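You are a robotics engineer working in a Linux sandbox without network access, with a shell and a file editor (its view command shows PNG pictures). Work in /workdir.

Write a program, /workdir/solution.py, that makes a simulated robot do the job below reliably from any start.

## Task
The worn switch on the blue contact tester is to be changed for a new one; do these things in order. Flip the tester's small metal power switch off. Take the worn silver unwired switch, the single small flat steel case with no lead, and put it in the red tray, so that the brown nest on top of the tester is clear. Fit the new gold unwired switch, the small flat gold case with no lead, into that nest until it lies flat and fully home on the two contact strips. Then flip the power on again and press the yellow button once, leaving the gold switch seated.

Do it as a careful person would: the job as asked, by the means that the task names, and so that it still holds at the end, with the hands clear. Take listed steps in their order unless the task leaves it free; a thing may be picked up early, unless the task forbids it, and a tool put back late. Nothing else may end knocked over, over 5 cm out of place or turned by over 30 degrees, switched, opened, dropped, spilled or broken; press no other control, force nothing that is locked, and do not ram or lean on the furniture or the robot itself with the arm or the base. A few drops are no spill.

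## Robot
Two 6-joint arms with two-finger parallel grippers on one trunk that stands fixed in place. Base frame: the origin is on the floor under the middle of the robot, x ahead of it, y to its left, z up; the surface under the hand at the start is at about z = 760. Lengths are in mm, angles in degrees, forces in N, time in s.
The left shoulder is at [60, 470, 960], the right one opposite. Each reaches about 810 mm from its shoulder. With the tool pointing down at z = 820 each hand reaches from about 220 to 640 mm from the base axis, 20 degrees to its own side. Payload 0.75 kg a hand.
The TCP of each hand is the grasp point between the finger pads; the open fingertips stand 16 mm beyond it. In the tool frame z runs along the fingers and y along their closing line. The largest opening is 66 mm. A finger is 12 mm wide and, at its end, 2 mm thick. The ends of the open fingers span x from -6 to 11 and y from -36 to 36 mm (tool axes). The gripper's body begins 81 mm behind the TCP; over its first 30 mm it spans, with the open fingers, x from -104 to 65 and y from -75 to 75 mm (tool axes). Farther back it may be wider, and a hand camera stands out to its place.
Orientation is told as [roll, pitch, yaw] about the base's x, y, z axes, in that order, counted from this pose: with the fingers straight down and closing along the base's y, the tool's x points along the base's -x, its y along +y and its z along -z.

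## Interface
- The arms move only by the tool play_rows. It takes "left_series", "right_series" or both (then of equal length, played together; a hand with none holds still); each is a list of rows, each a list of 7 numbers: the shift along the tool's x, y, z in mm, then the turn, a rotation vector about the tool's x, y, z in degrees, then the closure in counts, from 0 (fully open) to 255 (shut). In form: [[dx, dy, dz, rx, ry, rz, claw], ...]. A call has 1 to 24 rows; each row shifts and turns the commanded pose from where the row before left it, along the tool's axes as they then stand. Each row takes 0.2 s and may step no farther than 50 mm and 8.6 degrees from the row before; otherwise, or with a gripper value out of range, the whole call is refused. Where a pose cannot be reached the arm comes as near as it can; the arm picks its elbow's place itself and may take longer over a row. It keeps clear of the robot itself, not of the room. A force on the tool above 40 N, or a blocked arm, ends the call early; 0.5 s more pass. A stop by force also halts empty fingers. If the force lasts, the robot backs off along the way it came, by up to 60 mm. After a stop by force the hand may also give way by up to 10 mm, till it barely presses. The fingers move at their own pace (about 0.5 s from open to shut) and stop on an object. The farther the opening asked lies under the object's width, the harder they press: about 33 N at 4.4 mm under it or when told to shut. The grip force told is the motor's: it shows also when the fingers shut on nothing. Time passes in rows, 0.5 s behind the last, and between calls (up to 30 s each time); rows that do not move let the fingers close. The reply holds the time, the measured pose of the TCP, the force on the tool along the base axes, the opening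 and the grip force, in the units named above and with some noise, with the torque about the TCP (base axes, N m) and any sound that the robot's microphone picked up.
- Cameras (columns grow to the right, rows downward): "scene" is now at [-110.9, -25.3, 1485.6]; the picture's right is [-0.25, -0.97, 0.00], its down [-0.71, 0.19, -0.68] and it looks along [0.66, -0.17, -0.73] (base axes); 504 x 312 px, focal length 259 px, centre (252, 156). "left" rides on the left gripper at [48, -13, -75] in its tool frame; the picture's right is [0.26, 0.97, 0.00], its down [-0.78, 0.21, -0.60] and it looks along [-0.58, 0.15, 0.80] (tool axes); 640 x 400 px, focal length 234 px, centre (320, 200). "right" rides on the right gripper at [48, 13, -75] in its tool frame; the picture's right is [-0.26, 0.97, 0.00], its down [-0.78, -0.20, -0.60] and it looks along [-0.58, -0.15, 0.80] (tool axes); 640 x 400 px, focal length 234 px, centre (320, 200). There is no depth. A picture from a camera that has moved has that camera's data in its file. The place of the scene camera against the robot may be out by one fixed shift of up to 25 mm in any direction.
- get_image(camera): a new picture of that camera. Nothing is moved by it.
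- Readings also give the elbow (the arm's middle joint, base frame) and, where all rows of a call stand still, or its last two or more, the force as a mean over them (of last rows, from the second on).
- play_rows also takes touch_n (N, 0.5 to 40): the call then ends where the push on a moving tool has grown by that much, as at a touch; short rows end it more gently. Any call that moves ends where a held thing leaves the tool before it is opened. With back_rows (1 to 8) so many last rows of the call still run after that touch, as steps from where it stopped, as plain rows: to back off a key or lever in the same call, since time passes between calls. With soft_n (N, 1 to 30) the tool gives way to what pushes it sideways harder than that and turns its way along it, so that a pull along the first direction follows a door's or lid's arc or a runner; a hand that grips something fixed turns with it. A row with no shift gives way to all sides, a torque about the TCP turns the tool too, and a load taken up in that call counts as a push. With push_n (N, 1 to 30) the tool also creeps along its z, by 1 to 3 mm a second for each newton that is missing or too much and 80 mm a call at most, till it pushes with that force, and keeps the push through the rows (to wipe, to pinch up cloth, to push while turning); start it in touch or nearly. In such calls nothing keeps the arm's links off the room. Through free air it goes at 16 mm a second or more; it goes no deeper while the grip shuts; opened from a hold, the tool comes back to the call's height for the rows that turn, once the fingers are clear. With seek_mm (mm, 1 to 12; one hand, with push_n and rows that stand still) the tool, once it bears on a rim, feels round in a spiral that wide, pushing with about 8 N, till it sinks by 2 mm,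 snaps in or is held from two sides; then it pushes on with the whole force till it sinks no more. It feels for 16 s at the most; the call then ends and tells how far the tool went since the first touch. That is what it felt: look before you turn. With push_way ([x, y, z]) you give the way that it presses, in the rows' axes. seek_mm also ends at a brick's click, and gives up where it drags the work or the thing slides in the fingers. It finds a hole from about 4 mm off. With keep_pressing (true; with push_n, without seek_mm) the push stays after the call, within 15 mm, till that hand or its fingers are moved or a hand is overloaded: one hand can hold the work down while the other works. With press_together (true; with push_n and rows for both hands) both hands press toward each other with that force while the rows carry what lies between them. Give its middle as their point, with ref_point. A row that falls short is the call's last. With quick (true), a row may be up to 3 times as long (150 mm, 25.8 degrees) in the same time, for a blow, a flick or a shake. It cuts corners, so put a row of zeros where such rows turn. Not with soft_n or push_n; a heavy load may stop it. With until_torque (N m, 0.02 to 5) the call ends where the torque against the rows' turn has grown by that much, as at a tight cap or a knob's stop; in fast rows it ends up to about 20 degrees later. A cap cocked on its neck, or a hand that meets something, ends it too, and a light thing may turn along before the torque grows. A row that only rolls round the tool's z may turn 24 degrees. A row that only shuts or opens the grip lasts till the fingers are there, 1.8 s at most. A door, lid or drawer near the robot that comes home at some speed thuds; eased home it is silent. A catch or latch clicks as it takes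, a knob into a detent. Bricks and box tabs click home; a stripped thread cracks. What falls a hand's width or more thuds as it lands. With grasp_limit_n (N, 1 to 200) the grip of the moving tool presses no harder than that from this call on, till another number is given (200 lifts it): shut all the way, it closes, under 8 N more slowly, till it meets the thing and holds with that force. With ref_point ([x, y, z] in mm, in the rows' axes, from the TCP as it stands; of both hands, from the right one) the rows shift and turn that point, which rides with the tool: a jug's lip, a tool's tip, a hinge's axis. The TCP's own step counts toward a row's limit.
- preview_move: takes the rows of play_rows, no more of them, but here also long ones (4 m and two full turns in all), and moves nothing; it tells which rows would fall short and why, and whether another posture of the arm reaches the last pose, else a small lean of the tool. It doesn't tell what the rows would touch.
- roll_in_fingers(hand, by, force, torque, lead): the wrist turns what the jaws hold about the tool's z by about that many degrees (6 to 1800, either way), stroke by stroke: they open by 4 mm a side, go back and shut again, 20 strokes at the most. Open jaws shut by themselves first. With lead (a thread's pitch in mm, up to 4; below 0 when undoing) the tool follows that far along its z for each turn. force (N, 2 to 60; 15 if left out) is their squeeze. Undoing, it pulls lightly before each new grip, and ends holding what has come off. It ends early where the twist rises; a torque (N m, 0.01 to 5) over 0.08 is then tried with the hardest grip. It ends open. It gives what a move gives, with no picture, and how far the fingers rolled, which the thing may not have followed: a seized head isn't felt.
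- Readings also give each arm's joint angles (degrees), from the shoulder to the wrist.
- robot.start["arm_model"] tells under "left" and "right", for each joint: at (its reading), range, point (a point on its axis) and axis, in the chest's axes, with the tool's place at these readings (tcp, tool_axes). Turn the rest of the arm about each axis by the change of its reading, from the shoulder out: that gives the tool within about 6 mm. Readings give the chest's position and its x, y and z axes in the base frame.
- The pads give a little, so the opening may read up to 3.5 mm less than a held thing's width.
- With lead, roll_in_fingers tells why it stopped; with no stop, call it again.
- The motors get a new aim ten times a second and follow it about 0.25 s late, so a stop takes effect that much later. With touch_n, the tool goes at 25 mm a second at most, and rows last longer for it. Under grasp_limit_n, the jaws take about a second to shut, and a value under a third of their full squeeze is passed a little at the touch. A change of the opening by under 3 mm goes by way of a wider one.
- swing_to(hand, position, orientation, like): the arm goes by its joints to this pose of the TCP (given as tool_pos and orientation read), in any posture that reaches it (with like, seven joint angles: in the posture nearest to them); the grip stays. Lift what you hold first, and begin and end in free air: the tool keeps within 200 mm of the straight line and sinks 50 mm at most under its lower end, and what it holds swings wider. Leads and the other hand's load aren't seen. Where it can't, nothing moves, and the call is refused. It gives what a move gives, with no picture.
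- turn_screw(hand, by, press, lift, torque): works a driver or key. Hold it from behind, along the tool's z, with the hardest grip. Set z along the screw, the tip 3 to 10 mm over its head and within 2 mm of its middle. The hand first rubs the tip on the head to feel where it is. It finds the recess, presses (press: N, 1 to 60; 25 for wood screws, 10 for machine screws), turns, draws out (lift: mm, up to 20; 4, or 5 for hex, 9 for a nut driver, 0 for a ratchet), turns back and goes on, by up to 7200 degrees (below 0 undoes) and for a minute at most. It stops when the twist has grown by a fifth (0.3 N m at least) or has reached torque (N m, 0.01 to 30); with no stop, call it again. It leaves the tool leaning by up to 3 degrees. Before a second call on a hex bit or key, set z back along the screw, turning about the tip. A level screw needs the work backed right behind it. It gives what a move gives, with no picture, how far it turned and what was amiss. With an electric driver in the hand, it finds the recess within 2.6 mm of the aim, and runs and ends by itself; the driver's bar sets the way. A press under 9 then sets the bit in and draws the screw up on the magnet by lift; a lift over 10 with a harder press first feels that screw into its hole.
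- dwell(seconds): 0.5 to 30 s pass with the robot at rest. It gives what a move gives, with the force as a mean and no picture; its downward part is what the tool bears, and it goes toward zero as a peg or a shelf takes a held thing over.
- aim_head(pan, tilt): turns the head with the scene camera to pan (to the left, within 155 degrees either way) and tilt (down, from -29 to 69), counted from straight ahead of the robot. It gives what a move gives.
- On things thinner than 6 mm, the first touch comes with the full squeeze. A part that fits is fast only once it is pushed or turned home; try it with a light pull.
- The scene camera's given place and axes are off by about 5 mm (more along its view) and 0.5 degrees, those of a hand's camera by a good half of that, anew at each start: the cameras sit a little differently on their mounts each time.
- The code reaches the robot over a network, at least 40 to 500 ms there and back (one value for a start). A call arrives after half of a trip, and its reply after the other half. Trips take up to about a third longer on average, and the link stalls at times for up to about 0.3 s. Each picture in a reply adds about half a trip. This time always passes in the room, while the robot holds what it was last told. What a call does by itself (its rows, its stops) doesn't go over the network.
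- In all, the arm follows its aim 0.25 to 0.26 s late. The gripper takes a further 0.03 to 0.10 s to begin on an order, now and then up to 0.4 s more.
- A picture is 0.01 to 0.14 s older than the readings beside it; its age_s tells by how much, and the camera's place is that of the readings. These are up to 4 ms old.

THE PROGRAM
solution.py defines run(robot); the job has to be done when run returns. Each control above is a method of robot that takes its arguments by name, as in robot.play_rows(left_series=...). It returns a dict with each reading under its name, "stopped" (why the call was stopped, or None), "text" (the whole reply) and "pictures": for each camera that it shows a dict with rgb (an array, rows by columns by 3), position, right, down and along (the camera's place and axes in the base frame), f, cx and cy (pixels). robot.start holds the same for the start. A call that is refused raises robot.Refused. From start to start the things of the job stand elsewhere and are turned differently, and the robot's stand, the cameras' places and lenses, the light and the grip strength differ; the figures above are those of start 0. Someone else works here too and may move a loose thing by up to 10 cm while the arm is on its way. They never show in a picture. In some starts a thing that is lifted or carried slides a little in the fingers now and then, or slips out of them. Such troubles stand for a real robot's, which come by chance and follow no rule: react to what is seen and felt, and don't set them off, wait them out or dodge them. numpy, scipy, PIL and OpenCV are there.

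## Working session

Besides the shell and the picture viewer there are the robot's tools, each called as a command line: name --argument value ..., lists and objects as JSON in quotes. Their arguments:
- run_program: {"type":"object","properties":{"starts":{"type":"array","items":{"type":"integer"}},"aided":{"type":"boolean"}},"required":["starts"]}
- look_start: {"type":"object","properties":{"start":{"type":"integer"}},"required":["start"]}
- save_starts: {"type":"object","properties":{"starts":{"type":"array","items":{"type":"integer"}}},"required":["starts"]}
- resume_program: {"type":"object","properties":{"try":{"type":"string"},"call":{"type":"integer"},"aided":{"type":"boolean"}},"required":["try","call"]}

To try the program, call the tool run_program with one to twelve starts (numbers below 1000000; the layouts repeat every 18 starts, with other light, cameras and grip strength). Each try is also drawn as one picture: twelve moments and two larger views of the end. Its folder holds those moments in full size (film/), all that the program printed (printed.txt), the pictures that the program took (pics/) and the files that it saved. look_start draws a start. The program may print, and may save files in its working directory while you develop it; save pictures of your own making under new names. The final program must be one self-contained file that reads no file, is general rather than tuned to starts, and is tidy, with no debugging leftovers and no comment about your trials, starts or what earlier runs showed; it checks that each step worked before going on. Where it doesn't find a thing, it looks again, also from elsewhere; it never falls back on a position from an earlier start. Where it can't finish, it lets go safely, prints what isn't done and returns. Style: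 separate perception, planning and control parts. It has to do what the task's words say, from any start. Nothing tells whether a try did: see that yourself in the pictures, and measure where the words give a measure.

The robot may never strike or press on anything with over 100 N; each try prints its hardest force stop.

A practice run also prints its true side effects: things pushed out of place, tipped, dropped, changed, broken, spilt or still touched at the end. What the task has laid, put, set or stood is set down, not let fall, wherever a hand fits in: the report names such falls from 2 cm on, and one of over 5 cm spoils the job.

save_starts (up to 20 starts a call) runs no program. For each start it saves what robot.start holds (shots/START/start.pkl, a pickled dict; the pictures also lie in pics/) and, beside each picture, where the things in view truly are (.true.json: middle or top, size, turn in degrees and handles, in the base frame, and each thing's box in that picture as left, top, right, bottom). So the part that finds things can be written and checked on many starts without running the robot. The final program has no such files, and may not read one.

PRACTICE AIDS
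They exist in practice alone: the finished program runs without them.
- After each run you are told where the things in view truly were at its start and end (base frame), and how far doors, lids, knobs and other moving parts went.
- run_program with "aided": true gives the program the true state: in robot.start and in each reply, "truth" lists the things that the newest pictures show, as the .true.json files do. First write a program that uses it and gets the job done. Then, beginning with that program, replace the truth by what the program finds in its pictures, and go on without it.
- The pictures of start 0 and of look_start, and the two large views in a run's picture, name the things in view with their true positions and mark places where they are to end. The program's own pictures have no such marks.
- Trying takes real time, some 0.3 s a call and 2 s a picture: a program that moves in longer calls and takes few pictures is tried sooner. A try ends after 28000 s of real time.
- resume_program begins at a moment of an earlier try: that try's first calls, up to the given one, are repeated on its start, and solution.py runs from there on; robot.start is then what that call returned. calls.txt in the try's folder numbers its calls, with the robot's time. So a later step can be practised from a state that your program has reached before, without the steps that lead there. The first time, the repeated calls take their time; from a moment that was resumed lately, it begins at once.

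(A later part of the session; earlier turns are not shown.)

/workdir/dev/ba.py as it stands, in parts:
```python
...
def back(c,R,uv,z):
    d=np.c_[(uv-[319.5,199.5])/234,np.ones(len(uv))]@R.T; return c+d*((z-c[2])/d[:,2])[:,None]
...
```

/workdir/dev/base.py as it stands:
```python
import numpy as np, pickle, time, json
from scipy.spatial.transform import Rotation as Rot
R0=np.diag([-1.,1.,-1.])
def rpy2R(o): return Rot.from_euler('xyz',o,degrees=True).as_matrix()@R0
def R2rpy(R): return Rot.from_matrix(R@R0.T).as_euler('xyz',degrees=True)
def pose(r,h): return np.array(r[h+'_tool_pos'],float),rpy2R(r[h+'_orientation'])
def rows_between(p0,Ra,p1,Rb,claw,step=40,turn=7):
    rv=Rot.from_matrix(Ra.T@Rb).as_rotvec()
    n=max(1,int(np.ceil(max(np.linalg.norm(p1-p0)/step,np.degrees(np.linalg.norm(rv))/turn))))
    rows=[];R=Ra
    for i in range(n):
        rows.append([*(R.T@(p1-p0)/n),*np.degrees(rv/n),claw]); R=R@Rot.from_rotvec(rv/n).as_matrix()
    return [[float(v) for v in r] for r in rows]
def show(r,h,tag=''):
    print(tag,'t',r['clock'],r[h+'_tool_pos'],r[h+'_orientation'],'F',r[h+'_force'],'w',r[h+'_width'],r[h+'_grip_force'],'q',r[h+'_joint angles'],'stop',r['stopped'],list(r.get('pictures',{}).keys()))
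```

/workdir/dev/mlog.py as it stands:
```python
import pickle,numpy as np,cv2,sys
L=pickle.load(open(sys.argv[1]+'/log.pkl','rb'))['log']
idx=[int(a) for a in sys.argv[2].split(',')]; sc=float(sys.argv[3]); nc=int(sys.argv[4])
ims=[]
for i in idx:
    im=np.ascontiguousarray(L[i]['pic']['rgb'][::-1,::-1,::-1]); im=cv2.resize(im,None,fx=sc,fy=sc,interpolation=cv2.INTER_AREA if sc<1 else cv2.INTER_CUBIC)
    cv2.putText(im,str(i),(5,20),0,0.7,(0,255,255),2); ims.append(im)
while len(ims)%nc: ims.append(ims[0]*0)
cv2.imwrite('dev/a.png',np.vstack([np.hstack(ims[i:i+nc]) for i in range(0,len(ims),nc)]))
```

```bash
cd /workdir; cat > dev/kin.py <<'E'
class Kin:
    def __init__(s,start,h):
        m=start['arm_model'][h]; k=[0,1,3,4,5,6]
        C=np.array(start['chest axes'],float).T; o=np.array(start['chest position'],float)
        s.at=np.array(m['at'])[k]; s.pt=np.array(m['point'])[k]@C.T+o; ax=np.array(m['axis'])[k]@C.T; s.ax=ax/np.linalg.norm(ax,axis=1)[:,None]
        s.tcp=C@m['tcp']+o; s.R=Rot.from_matrix(C@np.array(m['tool_axes']).T).as_matrix()
    def fk(s,q):
        R=np.eye(3);t=np.zeros(3);A=[];P=[]
        for a,p,Q in zip(s.ax,s.pt,Rot.from_rotvec(s.ax*np.radians(q-s.at)[:,None]).as_matrix()):
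            A.append(R@a);P.append(R@p+t); t=R@(p-Q@p)+t; R=R@Q
        tcp=R@s.tcp+t; A=np.array(A)
        return tcp,R@s.R,np.vstack([np.cross(A,tcp-np.array(P)).T,A.T])
    def ik(s,p,R,q):
        q=np.array(q,float)
        for _ in range(20):
            p0,R_,J=s.fk(q); e=np.r_[p-p0,Rot.from_matrix(R@R_.T).as_rotvec()]
            d=np.degrees(np.linalg.solve(J,e)); q+=d/max(1,abs(d).max()/15)
            if abs(d).max()<1e-4: break
        return q
E
cat dev/base.py dev/kin.py > solution.py; cat >> solution.py <<'E'
def lean(az,th,yaw):
    a=np.radians(az); ax=np.array([np.sin(a),-np.cos(a),0])
    return Rot.from_rotvec(ax*np.radians(th)).as_matrix()@rpy2R([0,0,yaw])
def run(robot):
    S={'r':robot.start}; log=[]; rng=np.random.default_rng(0)
    cmd={h:pose(robot.start,h) for h in('left','right')}
    K={h:Kin(robot.start,h) for h in cmd}
    def go(h,p,R,tag,hold=0):
        rows=rows_between(*cmd[h],np.array(p,float),R,0)+[[0,0,0,0,0,0,0]]*hold
        for i in range(0,len(rows),24): S['r']=robot.play_rows(**{h+'_series':rows[i:i+24]})
        cmd[h]=(np.array(p,float),R); log.append(dict(h=h,r=S['r'],cmd=cmd[h],tag=tag))
    go('right',[270,-350,1060],rpy2R([0,0,0]),'m')
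    for h,p,R in [('left',[490,82,930],lean(0,20,0)),('left',[300,130,870],lean(0,0,0)),('right',[330,-170,900],lean(0,10,0))]:
        if h=='right': go('left',[270,350,1060],rpy2R([0,0,0]),'m')
        go(h,p,R,'m'); q0=K[h].ik(*cmd[h],np.array(S['r'][h+'_joint angles'])[[0,1,3,4,5,6]])
        amp=np.array([1.2,1.2,3,2,2,2])
        for v in list(np.linspace(0,1,6))[1:]+list(np.linspace(1,-1,13))[1:]+list(np.linspace(-1,1,13))[1:]:
            go(h,*K[h].fk(q0+amp*v*[1,-1,1,1,1,1])[:2],'s')
        for i in range(14):
            c=K[h].fk(q0+amp*rng.uniform(-1.3,1.3,6)*[1,.8,1,1,1,1])[:2]
            go(h,*c,'r'); go(h,*c,'h')
    pickle.dump(dict(log=log,start={k:v for k,v in robot.start.items() if k!='pictures'}),open('log.pkl','wb'))
E
```

```text
(no output)
```

run_program --starts '[0,18]'

```text
start 0: the program ran to its end; ended at 188 s after 176 calls; force stops 0; side effects: none; picture: runs/007_start0/film.png
truly, at the start (base frame, mm): tester power switch middle [501.0, -43.0, 839.0], turned to 18.0 degrees (shut -18.0, open 18.0); unwired switch middle [500.0, 65.0, 836.0], turned -90.0 degrees; red parts tray top [320.0, -170.0, 763.0], turned -90.0 degrees; unwired switch middle [340.0, 50.0, 764.0], turned -90.0 degrees; tester nest top [500.0, 82.0, 830.0], turned -90.0 degrees; test button middle [497.0, 10.0, 827.0], slid to -0.0 (shut 0.0, open 4.0); parts tray middle [320.0, -170.0, 780.0], turned -90.0 degrees; wired switch middle [314.0, 399.0, 843.0], turned -47.0 degrees; heat dial middle [514.0, -281.0, 845.0], turned to 0.0 degrees (shut 0.0, open 180.0); switch bunch middle [473.0, 380.0, 789.0], turned -90.0 degrees; switch bunch middle [536.0, 332.0, 805.0], turned -90.0 degrees; white sleeve bunch middle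 [475.0, 408.0, 822.0], turned -87.0 degrees; wired switch middle [327.0, 450.0, 805.0], turned -159.0 degrees; steel case middle [267.0, 431.0, 764.0], turned -110.0 degrees; wired switch middle [346.0, 494.0, 858.0], turned -72.0 degrees; switch bunch middle [463.0, 459.0, 821.0], turned -90.0 degrees
truly, at the end (base frame, mm): unwired switch middle [500.0, 65.0, 836.0], turned -90.0 degrees; red parts tray top [320.0, -170.0, 763.0], turned -90.0 degrees; unwired switch middle [340.0, 50.0, 764.0], turned -90.0 degrees; tester nest top [500.0, 82.0, 830.0], turned -90.0 degrees; test button middle [497.0, 10.0, 827.0], slid to -0.0 (shut 0.0, open 4.0); parts tray middle [320.0, -170.0, 780.0], turned -90.0 degrees; wired switch middle [314.0, 399.0, 843.0], turned -47.0 degrees; heat dial middle [514.0, -281.0, 845.0], turned to 0.0 degrees (shut 0.0, open 180.0); wired switch middle [346.0, 494.0, 858.0], turned -72.0 degrees; wired switch middle [328.0, 546.0, 870.0], turned -100.0 degrees; wired switch middle [331.0, 538.0, 862.0], turned -76.0 degrees; wired switch middle [327.0, 450.0, 805.0], turned -159.0 degrees; wired switch middle [401.0, 516.0, 858.0], turned -91.0 degrees; white sleeve bunch middle [475.0, 408.0, 822.0], turned -87.0 degrees; wired switch middle [386.0, 548.0, 857.0], turned -75.0 degrees; steel case middle [267.0, 431.0, 764.0], turned -110.0 degrees
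truly, parts that move: tester power switch turns from -18 (shut) to 18 (open) degrees: 18 at the start, 18 to 18 on the way, 18 at the end; test button slides from 0 (shut) to 4 (open) mm: -0 at the start, -0 to -0 on the way, -0 at the end; heat dial turns from 0 (shut) to 180 (open) degrees: 0 at the start, 0 to 0 on the way, 0 at the end

start 18: the program ran to its end; ended at 171 s after 176 calls; force stops 0; side effects: none; picture: runs/007_start18/film.png
truly, at the start (base frame, mm): tester power switch middle [501.0, -43.0, 839.0], turned to 18.0 degrees (shut -18.0, open 18.0); unwired switch middle [500.0, 65.0, 836.0], turned -90.0 degrees; red parts tray top [320.0, -170.0, 763.0], turned -90.0 degrees; unwired switch middle [340.0, 50.0, 764.0], turned -90.0 degrees; tester nest top [500.0, 82.0, 830.0], turned -90.0 degrees; test button middle [497.0, 10.0, 827.0], slid to -0.0 (shut 0.0, open 4.0); parts tray middle [320.0, -170.0, 780.0], turned -90.0 degrees; wired switch middle [314.0, 399.0, 843.0], turned -47.0 degrees; white sleeve bunch middle [475.0, 408.0, 822.0], turned -87.0 degrees; switch bunch middle [473.0, 380.0, 789.0], turned -90.0 degrees; switch bunch middle [536.0, 332.0, 805.0], turned -90.0 degrees; heat dial middle [514.0, -281.0, 845.0], turned to 0.0 degrees (shut 0.0, open 180.0); switch bunch middle [464.0, 459.0, 821.0], turned -90.0 degrees; wired switch middle [327.0, 450.0, 805.0], turned -159.0 degrees; wired switch middle [346.0, 494.0, 858.0], turned -72.0 degrees; white sleeve bunch middle [540.0, 379.0, 828.0], turned -91.0 degrees
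truly, at the end (base frame, mm): unwired switch middle [500.0, 65.0, 836.0], turned -90.0 degrees; red parts tray top [320.0, -170.0, 763.0], turned -90.0 degrees; unwired switch middle [340.0, 50.0, 764.0], turned -90.0 degrees; tester nest top [500.0, 82.0, 830.0], turned -90.0 degrees; parts tray middle [320.0, -170.0, 780.0], turned -90.0 degrees; wired switch middle [314.0, 399.0, 843.0], turned -47.0 degrees; heat dial middle [514.0, -281.0, 845.0], turned to 0.0 degrees (shut 0.0, open 180.0); wired switch middle [346.0, 494.0, 858.0], turned -72.0 degrees; wired switch middle [328.0, 546.0, 870.0], turned -100.0 degrees; wired switch middle [332.0, 538.0, 862.0], turned -76.0 degrees; wired switch middle [327.0, 450.0, 805.0], turned -159.0 degrees; wired switch middle [401.0, 516.0, 858.0], turned -91.0 degrees; white sleeve bunch middle [475.0, 408.0, 822.0], turned -87.0 degrees; wired switch middle [386.0, 548.0, 857.0], turned -75.0 degrees; switch bunch middle [464.0, 459.0, 821.0], turned -90.0 degrees; wired switch middle [310.0, 513.0, 789.0], turned -81.0 degrees
truly, parts that move: tester power switch turns from -18 (shut) to 18 (open) degrees: 18 at the start, 18 to 18 on the way, 18 at the end; test button slides from 0 (shut) to 4 (open) mm: -0 at the start, -0 to -0 on the way, -0 at the end; heat dial turns from 0 (shut) to 180 (open) degrees: 0 at the start, 0 to 0 on the way, 0 at the end; cooling fan switch turns from -18 (shut) to 18 (open) degrees: -18 at the start, -18 to -18 on the way, -18 at the end
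```

```bash
cd /workdir; python3 -c "import matplotlib; print(matplotlib.__version__)"; cat > dev/t2.py <<'E'
exec(open('dev/base.py').read()); exec(open('dev/kin.py').read())
import cv2
W=np.full((1000,1500,3),255,np.uint8)
for k,run in enumerate(['007_start0','007_start18']):
    D=pickle.load(open(f'runs/{run}/log.pkl','rb')); K={h:Kin(D['start'],h) for h in('left','right')}
    A=[]
    for l in D['log']:
        h=l['h']; r=l['r']; qr=np.array(r[h+'_joint angles'])[[0,1,3,4,5,6]]
        p,R=pose(r,h); q=K[h].ik(p,R,qr); qc=K[h].ik(*l['cmd'],qr); J=K[h].fk(q)[2]
        tau=J.T@np.r_[np.array(r[h+'_force'])/1000,r[h+'_torque']]
        A.append(np.r_[q,qc,tau,q-qr,r['clock']])
    A=np.array(A); print('fk err',abs(A[:,18:24]).max(0).round(2))
    pickle.dump((A,[l['tag'] for l in D['log']]),open(f'dev/id{k}.pkl','wb'))
    for name,sl in [('nest',slice(2,59)),('bench',slice(60,117)),('right',slice(119,176))]:
        e=A[sl,6:12]-A[sl,:6]; t=A[sl,12:18]
        print(run,name,'q',A[sl.start,:6].round(0),'\n  emax',e.max(0).round(2),'emin',e.min(0).round(2))
        F=np.array([np.polyfit(e[:,j],t[:,j],1) for j in range(6)]); print('  slope',F[:,0].round(3),'e0',(-F[:,1]/F[:,0]).round(2),'res',np.array([np.std(t[:,j]-np.polyval(F[j],e[:,j]))/abs(F[j,0]) for j in range(6)]).round(2))
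    if k==0:
      for j in range(6):
        for b,sl in enumerate([slice(2,59),slice(60,117)]):
          for col,o in(((0,0,255),6),((255,0,0),0)):
            v=A[sl,o+j]-A[sl.start-1,6+j]; P=np.c_[b*750+10+np.arange(len(v))*12.8,83+j*166-v*80/[1.6,1.6,4,2.6,2.6,2.6][j]].astype(np.int32)
            cv2.polylines(W,[P],False,col,1,cv2.LINE_AA)
            for x in P: cv2.circle(W,tuple(int(a) for a in x),2,col,-1)
cv2.imwrite('dev/a.png',W)
E
python3 dev/t2.py
```

```text
fk err [0.09 0.11 0.21 0.12 0.15 0.13]
007_start0 nest q [ 47.  38.  59. -15.  70.  51.] 
  emax [0.32 0.49 1.17 0.03 0.38 0.64] emin [-0.17 -1.91 -0.92 -0.98 -0.61 -0.41]
  slope [ 1.271 -0.393 -6.012 -0.901 -7.022 -0.148] e0 [ 0.11 -0.01  0.16 -0.47 -0.16  0.15] res [0.53 5.89 0.5  0.3  0.34 0.32]
007_start0 bench q [ 55.  21. 101.   0.  60.  55.] 
  emax [0.37 0.87 0.71 0.29 0.6  0.63] emin [-0.23 -1.44 -0.78 -0.59 -0.51 -0.32]
  slope [-1.121 -0.091 -8.448 -0.397 -4.856 -0.177] e0 [ 0.09  3.68 -0.05 -0.16 -0.04  0.17] res [ 0.23 13.81  0.19  0.4   0.4   0.37]
007_start0 right q [ 52.  11. 108.  -9.  55.  57.] 
  emax [0.32 0.87 0.68 0.17 0.56 0.92] emin [-0.19 -1.29 -0.86 -0.61 -0.59 -0.49]
  slope [-0.566 -0.774 -6.416 -0.561 -3.611 -0.139] e0 [ 0.01  0.27 -0.01 -0.2   0.03  0.27] res [0.55 1.59 0.21 0.45 0.42 0.41]
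fk err [0.1  0.15 0.22 0.1  0.15 0.15]
007_start18 nest q [ 47.  38.  60. -15.  69.  51.] 
  emax [0.24 0.43 1.54 0.2  0.6  0.54] emin [-0.32 -2.01 -0.74 -0.73 -0.94 -0.51]
  slope [-0.073 -0.62  -4.136 -1.013 -4.118 -0.092] e0 [ 0.56 -0.64  0.31 -0.29 -0.42  0.07] res [8.95 3.92 0.86 0.28 0.66 0.65]
007_start18 bench q [ 55.  21. 101.  -0.  60.  55.] 
  emax [0.45 0.97 0.77 0.46 0.61 0.59] emin [-0.31 -1.53 -0.65 -0.43 -1.02 -0.38]
  slope [-0.593  0.089 -7.322 -0.552 -3.822 -0.104] e0 [ 0.09 -4.15  0.07  0.09 -0.25  0.04] res [ 0.47 12.17  0.29  0.25  0.55  0.58]
007_start18 right q [ 52.  11. 108.  -9.  55.  57.] 
  emax [0.85 1.13 0.61 0.09 0.69 1.01] emin [-0.4  -1.26 -1.14 -0.78 -0.61 -0.24]
  slope [-0.193 -0.834 -4.95  -0.729 -3.81  -0.03 ] e0 [-0.14  0.35 -0.03 -0.33  0.06  0.28] res [1.53 1.39 0.42 0.3  0.39 1.93]Traceback (most recent call last):
  File "<string>", line 1, in <module>
    import matplotlib; print(matplotlib.__version__)
    ^^^^^^^^^^^^^^^^^
ModuleNotFoundError: No module named 'matplotlib'
```

View /workdir/dev/a.png

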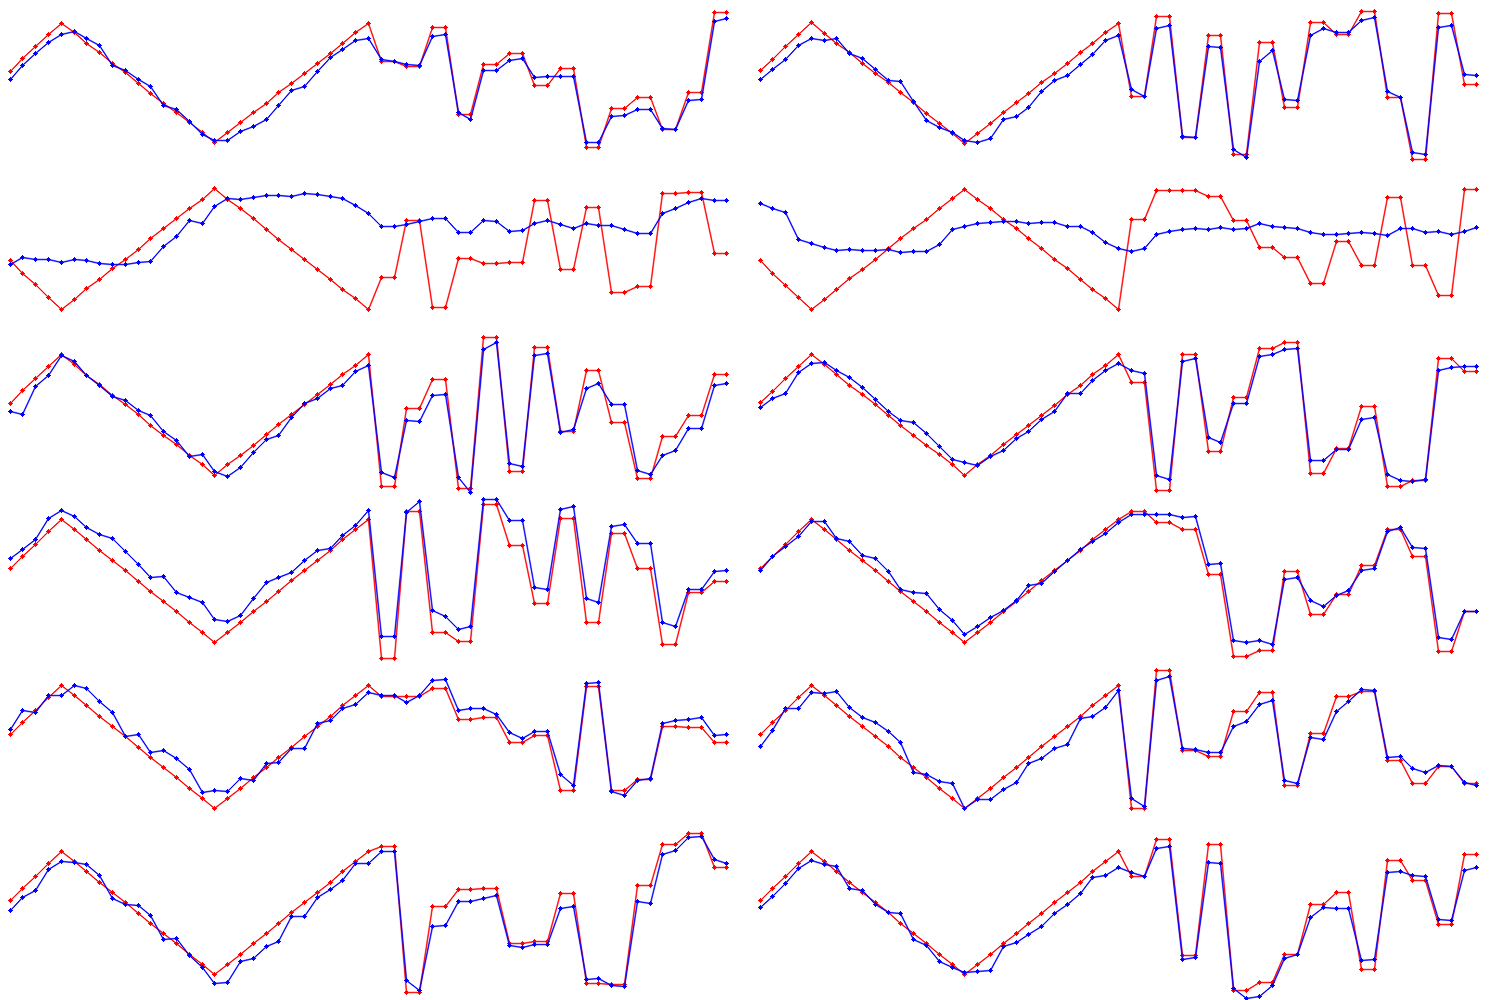

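```bash
cd /workdir; cat > dev/t3.py <<'E'
exec(open('dev/base.py').read())
np.set_printoptions(suppress=True,linewidth=160)
for k,run in enumerate(['007_start0','007_start18']):
    D=pickle.load(open(f'runs/{run}/log.pkl','rb'))['log']; A,tags=pickle.load(open(f'dev/id{k}.pkl','rb'))
    H=[i for i,t in enumerate(tags) if t=='h']
    dp=np.array([pose(D[i]['r'],D[i]['h'])[0]-pose(D[i-1]['r'],D[i]['h'])[0] for i in H]); dq=np.array([A[i,:6]-A[i-1,:6] for i in H])
    print('hold dp std',dp.std(0).round(2),'max',abs(dp).max(0).round(1),'dq std',dq.std(0).round(2))
    for name,sl in [('nest',range(2,59)),('bench',range(60,117)),('right',range(119,176))]:
        out=[]
        for j in range(6):
            up=[A[i,6+j]-A[i,j] for i in sl if tags[i]!='h' and A[i,j]-A[i-1,j]>.15 and A[i,6+j]>A[i-1,6+j]]; dn=[A[i,6+j]-A[i,j] for i in sl if tags[i]!='h' and A[i,j]-A[i-1,j]<-.15 and A[i,6+j]<A[i-1,6+j]]
            out.append(f'{np.mean(up):5.2f}/{np.mean(dn):5.2f}~{np.std(up):.2f}')
        print(name,' | '.join(out))
E
python3 dev/t3.py; python3 dev/mlog.py runs/006_start0 38,40,42,43,45,47 0.8 3
```

```text
hold dp std [0.83 0.81 1.16] max [2.4 1.7 4.5] dq std [0.08 0.05 0.21 0.11 0.14 0.14]
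nest  0.17/-0.03~0.05 |  0.33/-1.91~0.06 |  0.45/-0.26~0.27 | -0.27/-0.63~0.14 | -0.09/-0.32~0.16 |  0.30/-0.03~0.16
bench  0.22/-0.06~0.06 |  0.73/-1.15~0.11 |  0.32/-0.46~0.18 |  0.03/-0.31~0.11 |  0.25/-0.24~0.18 |  0.32/ 0.02~0.13
right  0.17/-0.11~0.07 |  0.75/-1.09~0.06 |  0.37/-0.50~0.14 | -0.20/-0.33~0.12 |  0.27/-0.21~0.14 |  0.40/ 0.00~0.20
hold dp std [0.61 0.9  0.96] max [1.3 1.8 2.8] dq std [0.08 0.07 0.2  0.12 0.16 0.12]
nest  0.05/-0.07~0.09 |  0.10/-1.72~0.15 |  0.74/-0.05~0.46 | -0.03/-0.47~0.14 | -0.16/-0.49~0.27 |  0.27/ 0.04~0.19
bench  0.12/-0.07~0.16 |  0.65/-1.23~0.11 |  0.46/-0.35~0.20 |  0.15/-0.10~0.15 |  0.06/-0.36~0.23 |  0.14/-0.06~0.21
right  0.26/-0.02~0.20 |  0.61/-1.09~0.16 |  0.36/-0.44~0.14 | -0.19/-0.43~0.14 |  0.28/-0.20~0.21 |  0.38/ 0.25~0.26
```

View /workdir/dev/a.png

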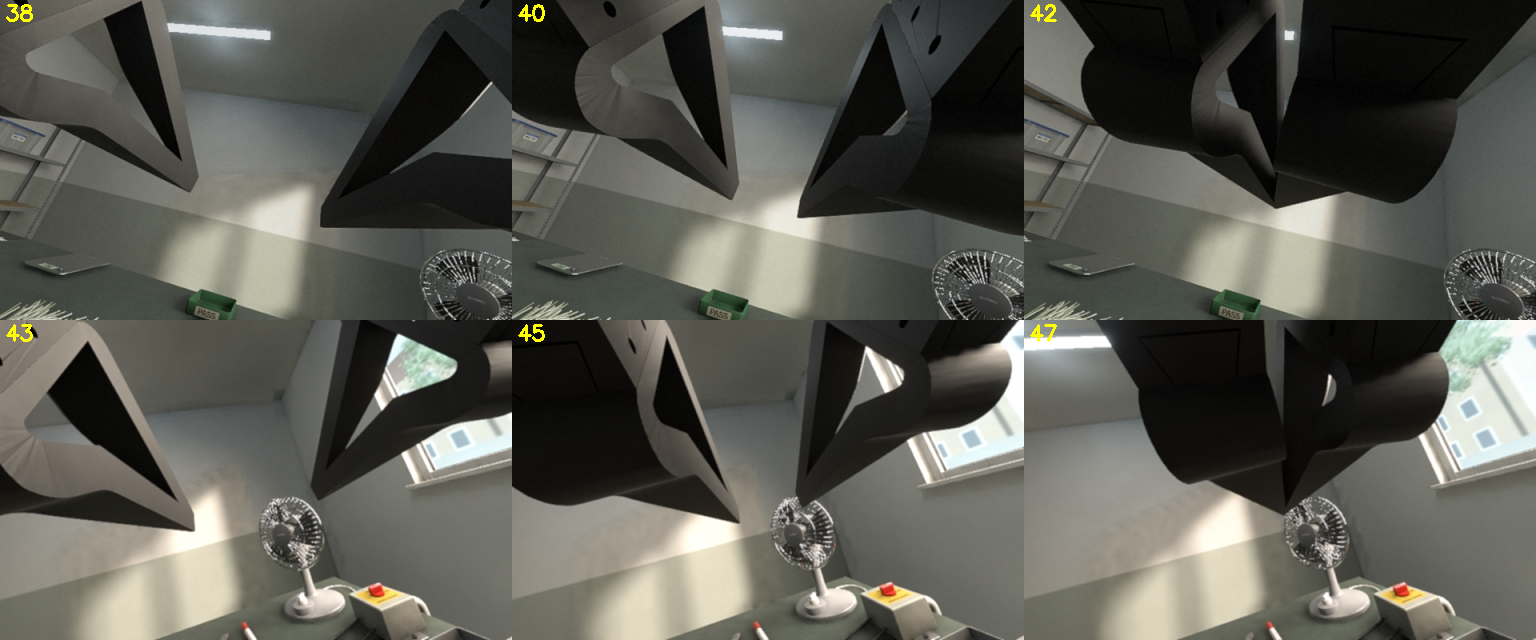

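```bash
cd /workdir; python3 - <<'E'
import pickle,numpy as np,cv2
L=pickle.load(open('runs/006_start0/log.pkl','rb'))['log']
print([(i,L[i]['r'][L[i]['h']+'_width']) for i in range(38,48)])
def z(i,x,y,w,h,s):
    im=L[i]['pic']['rgb'][y:y+h,x:x+w]; im=(255*(im/255.)**.6).astype(np.uint8)
    im=cv2.resize(im,None,fx=s,fy=s,interpolation=cv2.INTER_CUBIC)
    for u in range((x+19)//20*20,x+w,20): cv2.line(im,(int((u-x+.5)*s),0),(int((u-x+.5)*s),8),(255,255,0)); cv2.putText(im,str(u),(int((u-x)*s)-10,20),0,.4,(255,255,0))
    for v in range((y+19)//20*20,y+h,20): cv2.line(im,(0,int((v-y+.5)*s)),(8,int((v-y+.5)*s)),(255,255,0)); cv2.putText(im,str(v),(10,int((v-y)*s)+5),0,.4,(255,255,0))
    return im
cv2.imwrite('dev/a.png',np.vstack([z(38,180,100,280,120,5),z(40,180,100,280,120,5)])[...,::-1])
E
```

```text
[(38, 66.0), (39, 49.0), (40, 32.9), (41, 16.1), (42, 0.0), (43, 66.0), (44, 49.0), (45, 32.9), (46, 16.1), (47, 0.0)]
```

View /workdir/dev/a.png

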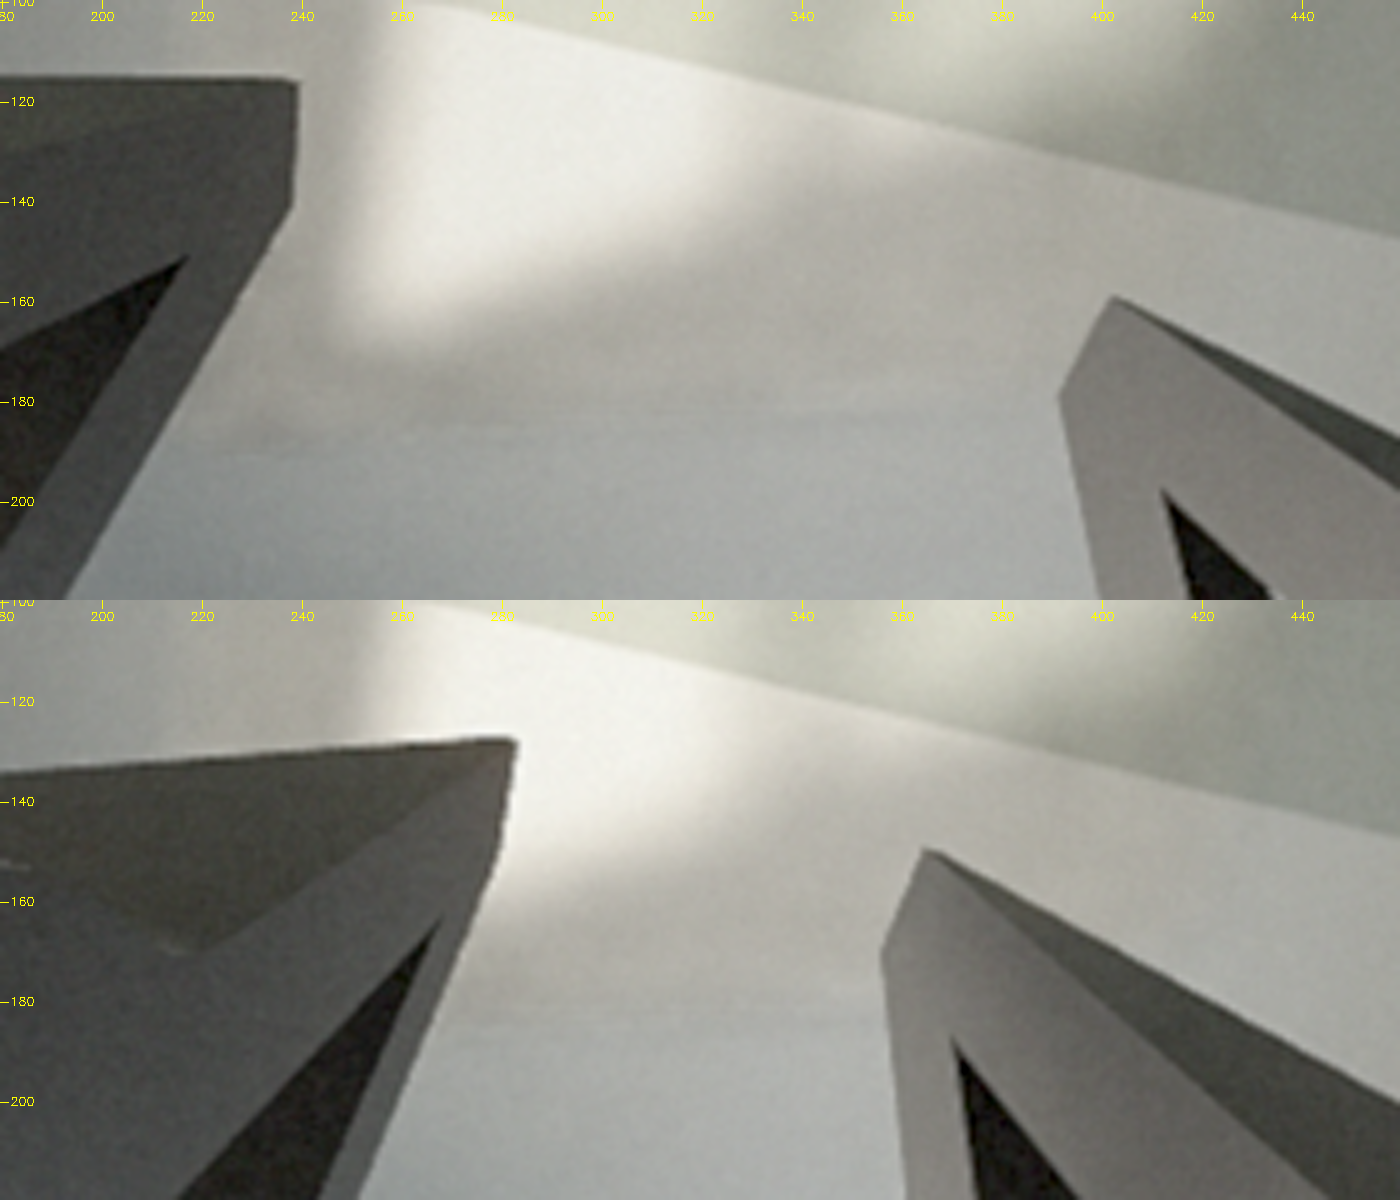

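```bash
cd /workdir; cat > dev/fing.py <<'E'
exec(open('dev/base.py').read())
import cv2
from scipy.optimize import least_squares
from scipy.ndimage import gaussian_filter1d
np.set_printoptions(suppress=True,linewidth=160)
D=pickle.load(open('runs/006_start0/log.pkl','rb')); L=D['log']
mount={}
for h in('left','right'):
    cs=[];Rs=[]
    for s in range(18):
        st=pickle.load(open(f'shots/{s}/start.pkl','rb')); p,R=pose(st,h); pc=st['pictures'][h]
        cs.append(R.T@(pc['position']-p)); Rs.append(R.T@np.array([pc['right'],pc['down'],pc['along']]).T)
    print(h,np.mean(cs,0).round(2),np.std(cs,0).round(2)); Rm=Rot.from_matrix(Rs).mean(); print(Rm.as_matrix().T.round(4),np.degrees((Rot.from_matrix(Rs)*Rm.inv()).magnitude()).max(),Rm.as_euler('ZYZ',degrees=True),Rm.as_euler('ZXZ',degrees=True))
    mount[h]=(np.mean(cs,0),Rm.as_matrix())
pickle.dump(mount,open('dev/mount.pkl','wb'))
def proj(c,R,X):
    d=(X-c)@R; return d[...,:2]/d[...,2:]*234+[319.5,199.5]
c,R=mount['left']
for name,obs in [('near',[(-1,66,238.8,115),(1,66,402,158.5),(-1,32.9,282.5,127),(1,32.9,364.5,149)]),('far',[(-1,66,237.3,141),(1,66,391,179),(-1,32.9,279,151),(1,32.9,355.5,170)]),('hole',[(-1,66,217,150),(1,66,411.5,197),(-1,32.9,267.5,162),(1,32.9,369.5,187)])]:
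    f=lambda x:np.concatenate([proj(c,R,np.array([x[0],x[1]+s*(w/2+x[3]),x[2]]))-[u,v] for s,w,u,v in obs])
    r=least_squares(f,[0,0,16,0]); print(name,r.x.round(2),r.fun.round(1))
E
python3 dev/fing.py
```

```text
left [ 48.15 -12.77 -73.77] [0.21 0.13 0.2 ]
[[ 0.2562  0.9666  0.0003]
 [-0.7753  0.2057 -0.5971]
 [-0.5773  0.1527  0.8021]] 0.259419477612206 [165.18234389  36.66465232 -90.0300842 ] [-104.81765611   36.66465232  179.9699158 ]
right [ 48.43  12.94 -75.3 ] [1.18 0.91 0.15]
[[-0.2557  0.9668 -0.    ]
 [-0.7757 -0.2052 -0.5968]
 [-0.577  -0.1526  0.8024]] 0.23494732450395223 [-165.18716326   36.64075758  -89.99756484] [ -75.18716326   36.64075758 -179.99756484]
near [14.23 -1.65 14.63  0.36] [-0.3  1.   0.1 -0.7  0.   0.3  0.3 -0.7]
far [ 4.29 -1.73 13.92  0.02] [-0.1  0.5  0.2 -0.8 -0.1  0.4  0.  -0.3]
hole [ 7.87 -1.77 -3.34  1.97] [-0.4  1.   0.1 -1.2  0.   0.7  0.4 -0.8]
```

```bash
cd /workdir; cat >> dev/fing.py <<'E'
def edges(im,c,R,segs,w):
    g=np.log(im.astype(np.float32)+8); out=[]
    for k,(A,B) in enumerate(segs):
        a,b=proj(c,R,np.array([A,B])); ln=np.linalg.norm(a-b); n=int(ln/3); t=np.linspace(2.5/ln,1-2.5/ln,n)
        q=proj(c,R,A+t[:,None]*(B-A)); nn=np.array([b[1]-a[1],a[0]-b[0]])/ln
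        s=np.arange(-w-3,w+3.01,.5); pts=(q[:,None]+s[None,:,None]*nn).astype(np.float32)
        lin=cv2.remap(im.astype(np.float32).mean(-1),pts[...,0],pts[...,1],cv2.INTER_LINEAR)
        d=abs(gaussian_filter1d(lin,1.5,axis=1,order=1))[:,6:-6]
        for j in range(n):
            m=d[j].argmax()
            if 0<m<d.shape[1]-1 and d[j,m]>1.5:
                off=.5*(d[j,m-1]-d[j,m+1])/(d[j,m-1]-2*d[j,m]+d[j,m+1]); out.append((k,t[j],*nn,*(q[j]+nn*(s[m+6]+off*.5))))
    return np.array(out)
def segs(G,wd):
    S=[]
    for s in(-1,1):
        P=G.copy(); P[:,1]=s*(P[:,1]+wd/2); S+=[(P[i],P[i+1]) for i in range(3)]
    return S
# initial outer / far points from picture 38 & 40
for name,obs in [('outer',[(-1,66,180,114.7,238.8,115),(1,66,460,187,402,158.5),(-1,32.9,180,134,282.5,127),(1,32.9,460,200,364.5,149)]),('back',[(-1,66,192.5,220,237.3,141),(1,66,399,220,391,179),(-1,32.9,251,220,279,151),(1,32.9,361,220,355.5,170)])]:
    def f(x):
        r=[]
        for s,w,u,v,u0,v0 in obs:
            q=proj(c,R,np.array([x[0],-1.7+s*(w/2+x[1]),-11.])); d=np.array([u-u0,v-v0]); d=d/np.linalg.norm(d); r.append((q[0]-u0)*d[1]-(q[1]-v0)*d[0])
        return r
    r=least_squares(f,[10,5]); print(name,r.x.round(2),r.fun.round(1)); globals()[name]=r.x
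G=np.array([[outer[0]-3.2,outer[1],-9.5],[11,0.3,16],[1.1,0,16],[back[0]-3.2,back[1],-9.5]])
off={'left':np.array([-3.2,1.7,1.6,0,0,0]),'right':np.zeros(6)}
use=[38,39,40,41,43,44,45,46]
def camof(h,o): return mount[h][0]+o[:3],Rot.from_rotvec(o[3:],degrees=True).as_matrix()@mount[h][1]
for w in(12,8,4,2,2):
    E={i:edges(L[i]['pic']['rgb'],*camof(L[i]['h'],off[L[i]['h']]),segs(G,L[i]['r'][L[i]['h']+'_width']),w if L[i]['h']=='right' else min(w,3)) for i in use}
    def un(x):
        g=G.copy(); g[0,:2]+=x[0:2]; g[1,1]+=x[2]; g[2]+=x[3:6]*[1,0,1]; g[3,:2]+=x[6:8]
        return g,{'left':off['left']+x[8:14],'right':off['right']+x[14:20]}
    def res(x):
        g,o=un(x if w<8 else x*(np.arange(20)>7)); r=[x*.01,o['left'][3:]*2,o['right'][3:]*2]
        for i in use:
            h=L[i]['h']; S=np.array(segs(g,L[i]['r'][h+'_width'])); e=E[i]; k=e[:,0].astype(int)
            r.append(((proj(*camof(h,o[h]),S[k,0]+e[:,1:2]*(S[k,1]-S[k,0]))-e[:,4:6])*e[:,2:4]).sum(1))
        return np.concatenate(r)
    s=least_squares(res,np.zeros(20),loss='cauchy',f_scale=w/8); G,off=un(s.x if w<8 else s.x*(np.arange(20)>7)); print(w,np.median(abs(s.fun)).round(2),len(s.fun))
print(G.round(2),{k:v.round(2) for k,v in off.items()})
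E
python3 dev/fing.py | tail -13
```

```text
far [ 4.29 -1.73 13.92  0.02] [-0.1  0.5  0.2 -0.8 -0.1  0.4  0.  -0.3]
hole [ 7.87 -1.77 -3.34  1.97] [-0.4  1.   0.1 -1.2  0.   0.7  0.4 -0.8]
outer [18.39 15.85] [ 0.9  0.2 -0.3  0.5]
back [-6.09  2.96] [ 0.4  0.4 -0.3 -0.2]
12 0.24 720
8 0.19 804
4 0.1 804
2 0.09 711
2 0.09 734
[[15.75 12.68 -9.5 ]
 [11.    0.26 16.  ]
 [ 0.96  0.   15.18]
 [-7.67  2.35 -9.5 ]] {'left': array([-3.35,  1.88,  0.6 ,  0.37,  0.08, -0.36]), 'right': array([ 4.08,  0.28,  1.94, -0.02, -0.2 ,  0.23])}
```

```bash
cd /workdir; python3 - <<'E'
import pickle,numpy as np,cv2
L=pickle.load(open('runs/005_start0/log.pkl','rb'))['log']
def z(i,x,y,r=40,s=4):
    im=np.pad(L[i]['pic']['rgb'][::-1,::-1],((50,50),(50,50),(0,0)))[y+50-r:y+50+r,x+50-r:x+50+r]; im=(255*(im/255.)**.8).astype(np.uint8)
    return cv2.resize(im,None,fx=s,fy=s,interpolation=cv2.INTER_CUBIC)
cv2.imwrite('dev/a.png',np.vstack([np.hstack([z(6,463,358),z(13,378,280),z(15,395,280),z(16,270,245)]),np.hstack([z(17,413,318),z(20,113,247),z(7,290,215),z(9,395,338)])])[...,::-1])
E
```

```text
(no output)
```

View /workdir/dev/a.png

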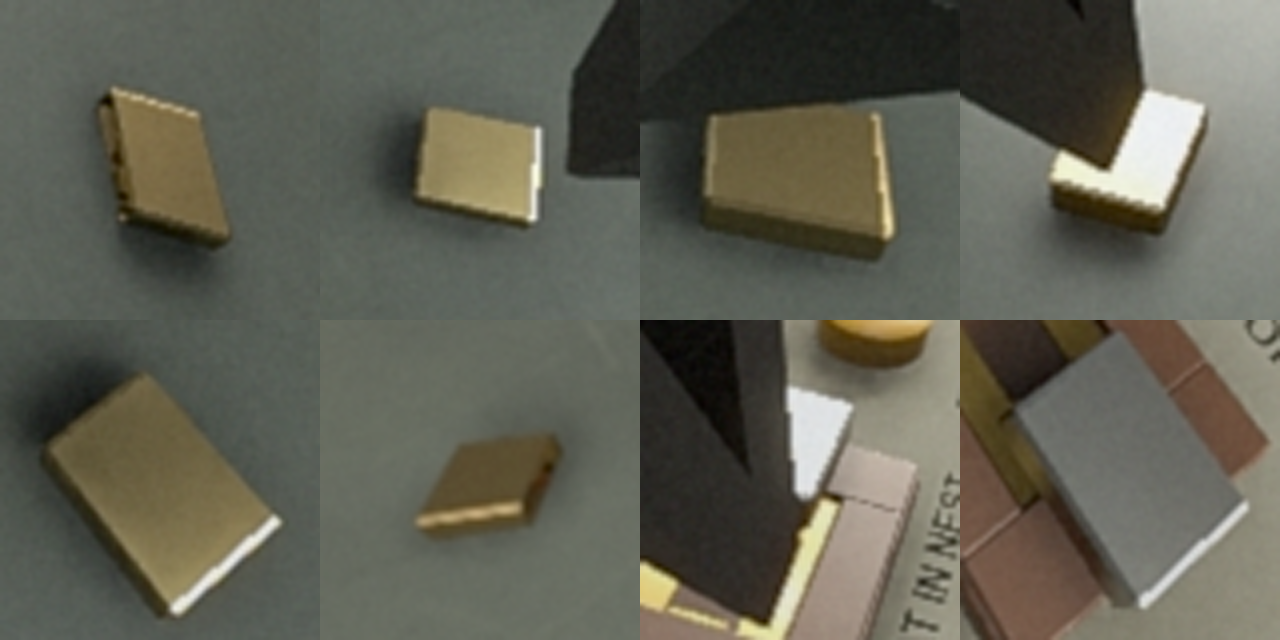

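```bash
cd /workdir; cat > dev/t4.py <<'E'
exec(open('dev/base.py').read())
import cv2
mount=pickle.load(open('dev/mount.pkl','rb'))
off={'left':np.array([-3.35,1.88,.6]),'right':np.array([4.08,.28,1.94])}
L=pickle.load(open('runs/006_start0/log.pkl','rb'))['log']
H=[np.array([[11,0,16],[1,0,15.2],[17,16,-16],[-24,7,-58],[24,0,-58],[24,40,-58],[-24,30,-40]],float),
   np.array([[19,14,-15],[21,36,-20],[25,37,-27],[27,37,-36],[30,50,-58],[-24,50,-58],[-20,37,-30],[24,8,-40]],float)]
ims=[]
for i in (38,39,40,41,42,45):
    h=L[i]['h']; c,R=mount[h][0]+off[h],mount[h][1]; w=L[i]['r'][h+'_width']
    im=(255*(L[i]['pic']['rgb']/255.)**.6).astype(np.uint8)
    for s in(-1,1):
        for P in H:
            P=P.copy(); P[:,1]=s*(P[:,1]+w/2); d=(P-c)@R; uv=d[:,:2]/d[:,2:]*234+[319.5,199.5]
            cv2.polylines(im,[cv2.convexHull(uv.astype(np.int32))],True,(0,255,0),1)
    ims.append(cv2.resize(im[::-1,::-1],None,fx=.8,fy=.8,interpolation=cv2.INTER_AREA))
cv2.imwrite('dev/a.png',np.vstack([np.hstack(ims[:3]),np.hstack(ims[3:])])[...,::-1])
E
python3 dev/t4.py
```

```text
(no output)
```

View /workdir/dev/a.png

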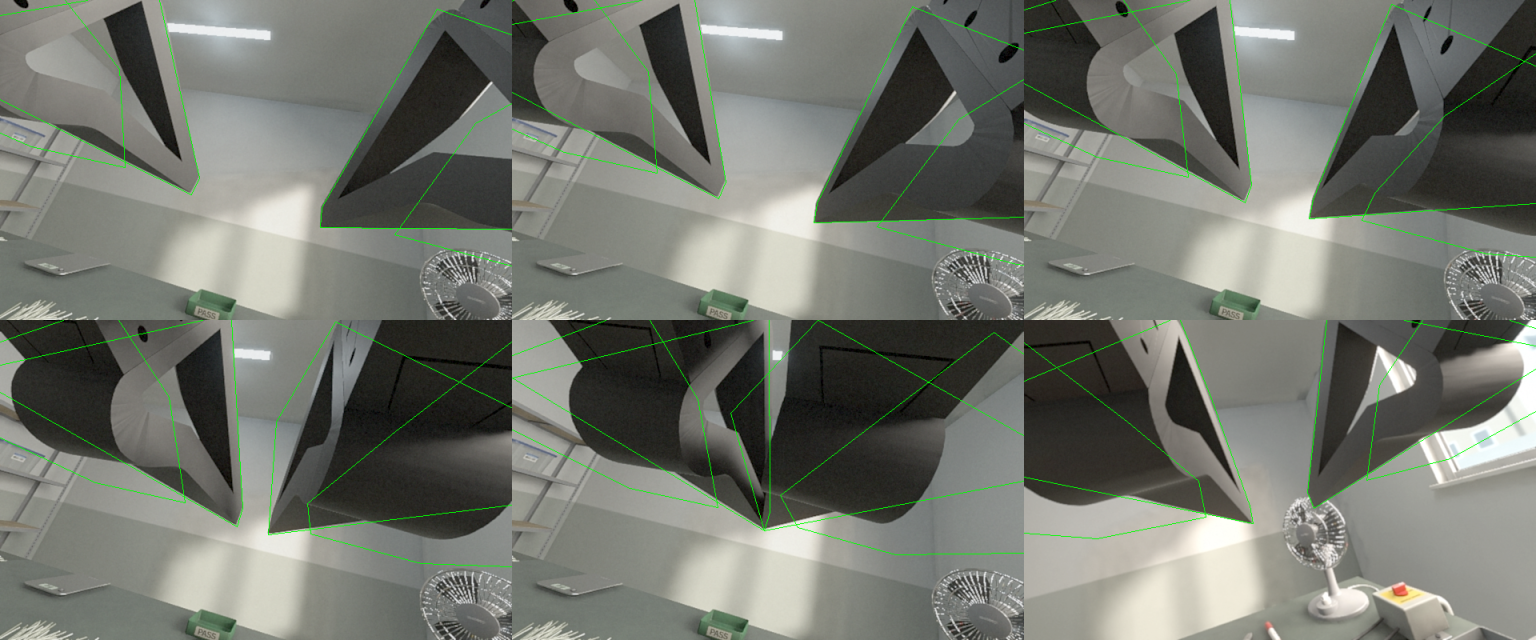

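```bash
cd /workdir; cat > dev/t5.py <<'E'
exec(open('dev/base.py').read())
from scipy.optimize import least_squares
mount=pickle.load(open('dev/mount.pkl','rb'))
c,R=mount['left'][0]+[-3.35,1.88,.6],mount['left'][1]
def pr(P): d=(np.array(P)-c)@R; return [639,399]-(d[:2]/d[2]*234+[319.5,199.5])
for a,b in [((466,252.5),(140,190)),((510,228),(92,155)),((541,137),(72,85)),((400,232),(215,205)),((640,15),(70,-10))]:
    r=least_squares(lambda x:np.r_[pr([x[0],-x[1],x[2]])-a,pr(x)-b],[20,30,-30]); print(r.x.round(1),r.fun.round(0))
E
python3 dev/t5.py
```

```text
[ 25.9  28.2 -40.2] [-1.  5.  1. -7.]
[ 27.6  27.8 -50.3] [-1.  6.  2. -8.]
[ 24.1  25.6 -59.4] [ -1.   8.   2. -11.]
[ 18.8  21.  -29.3] [-2.  7.  2. -8.]
[ 11.6  33.1 -65.5] [ -1.   8.   1. -11.]
```

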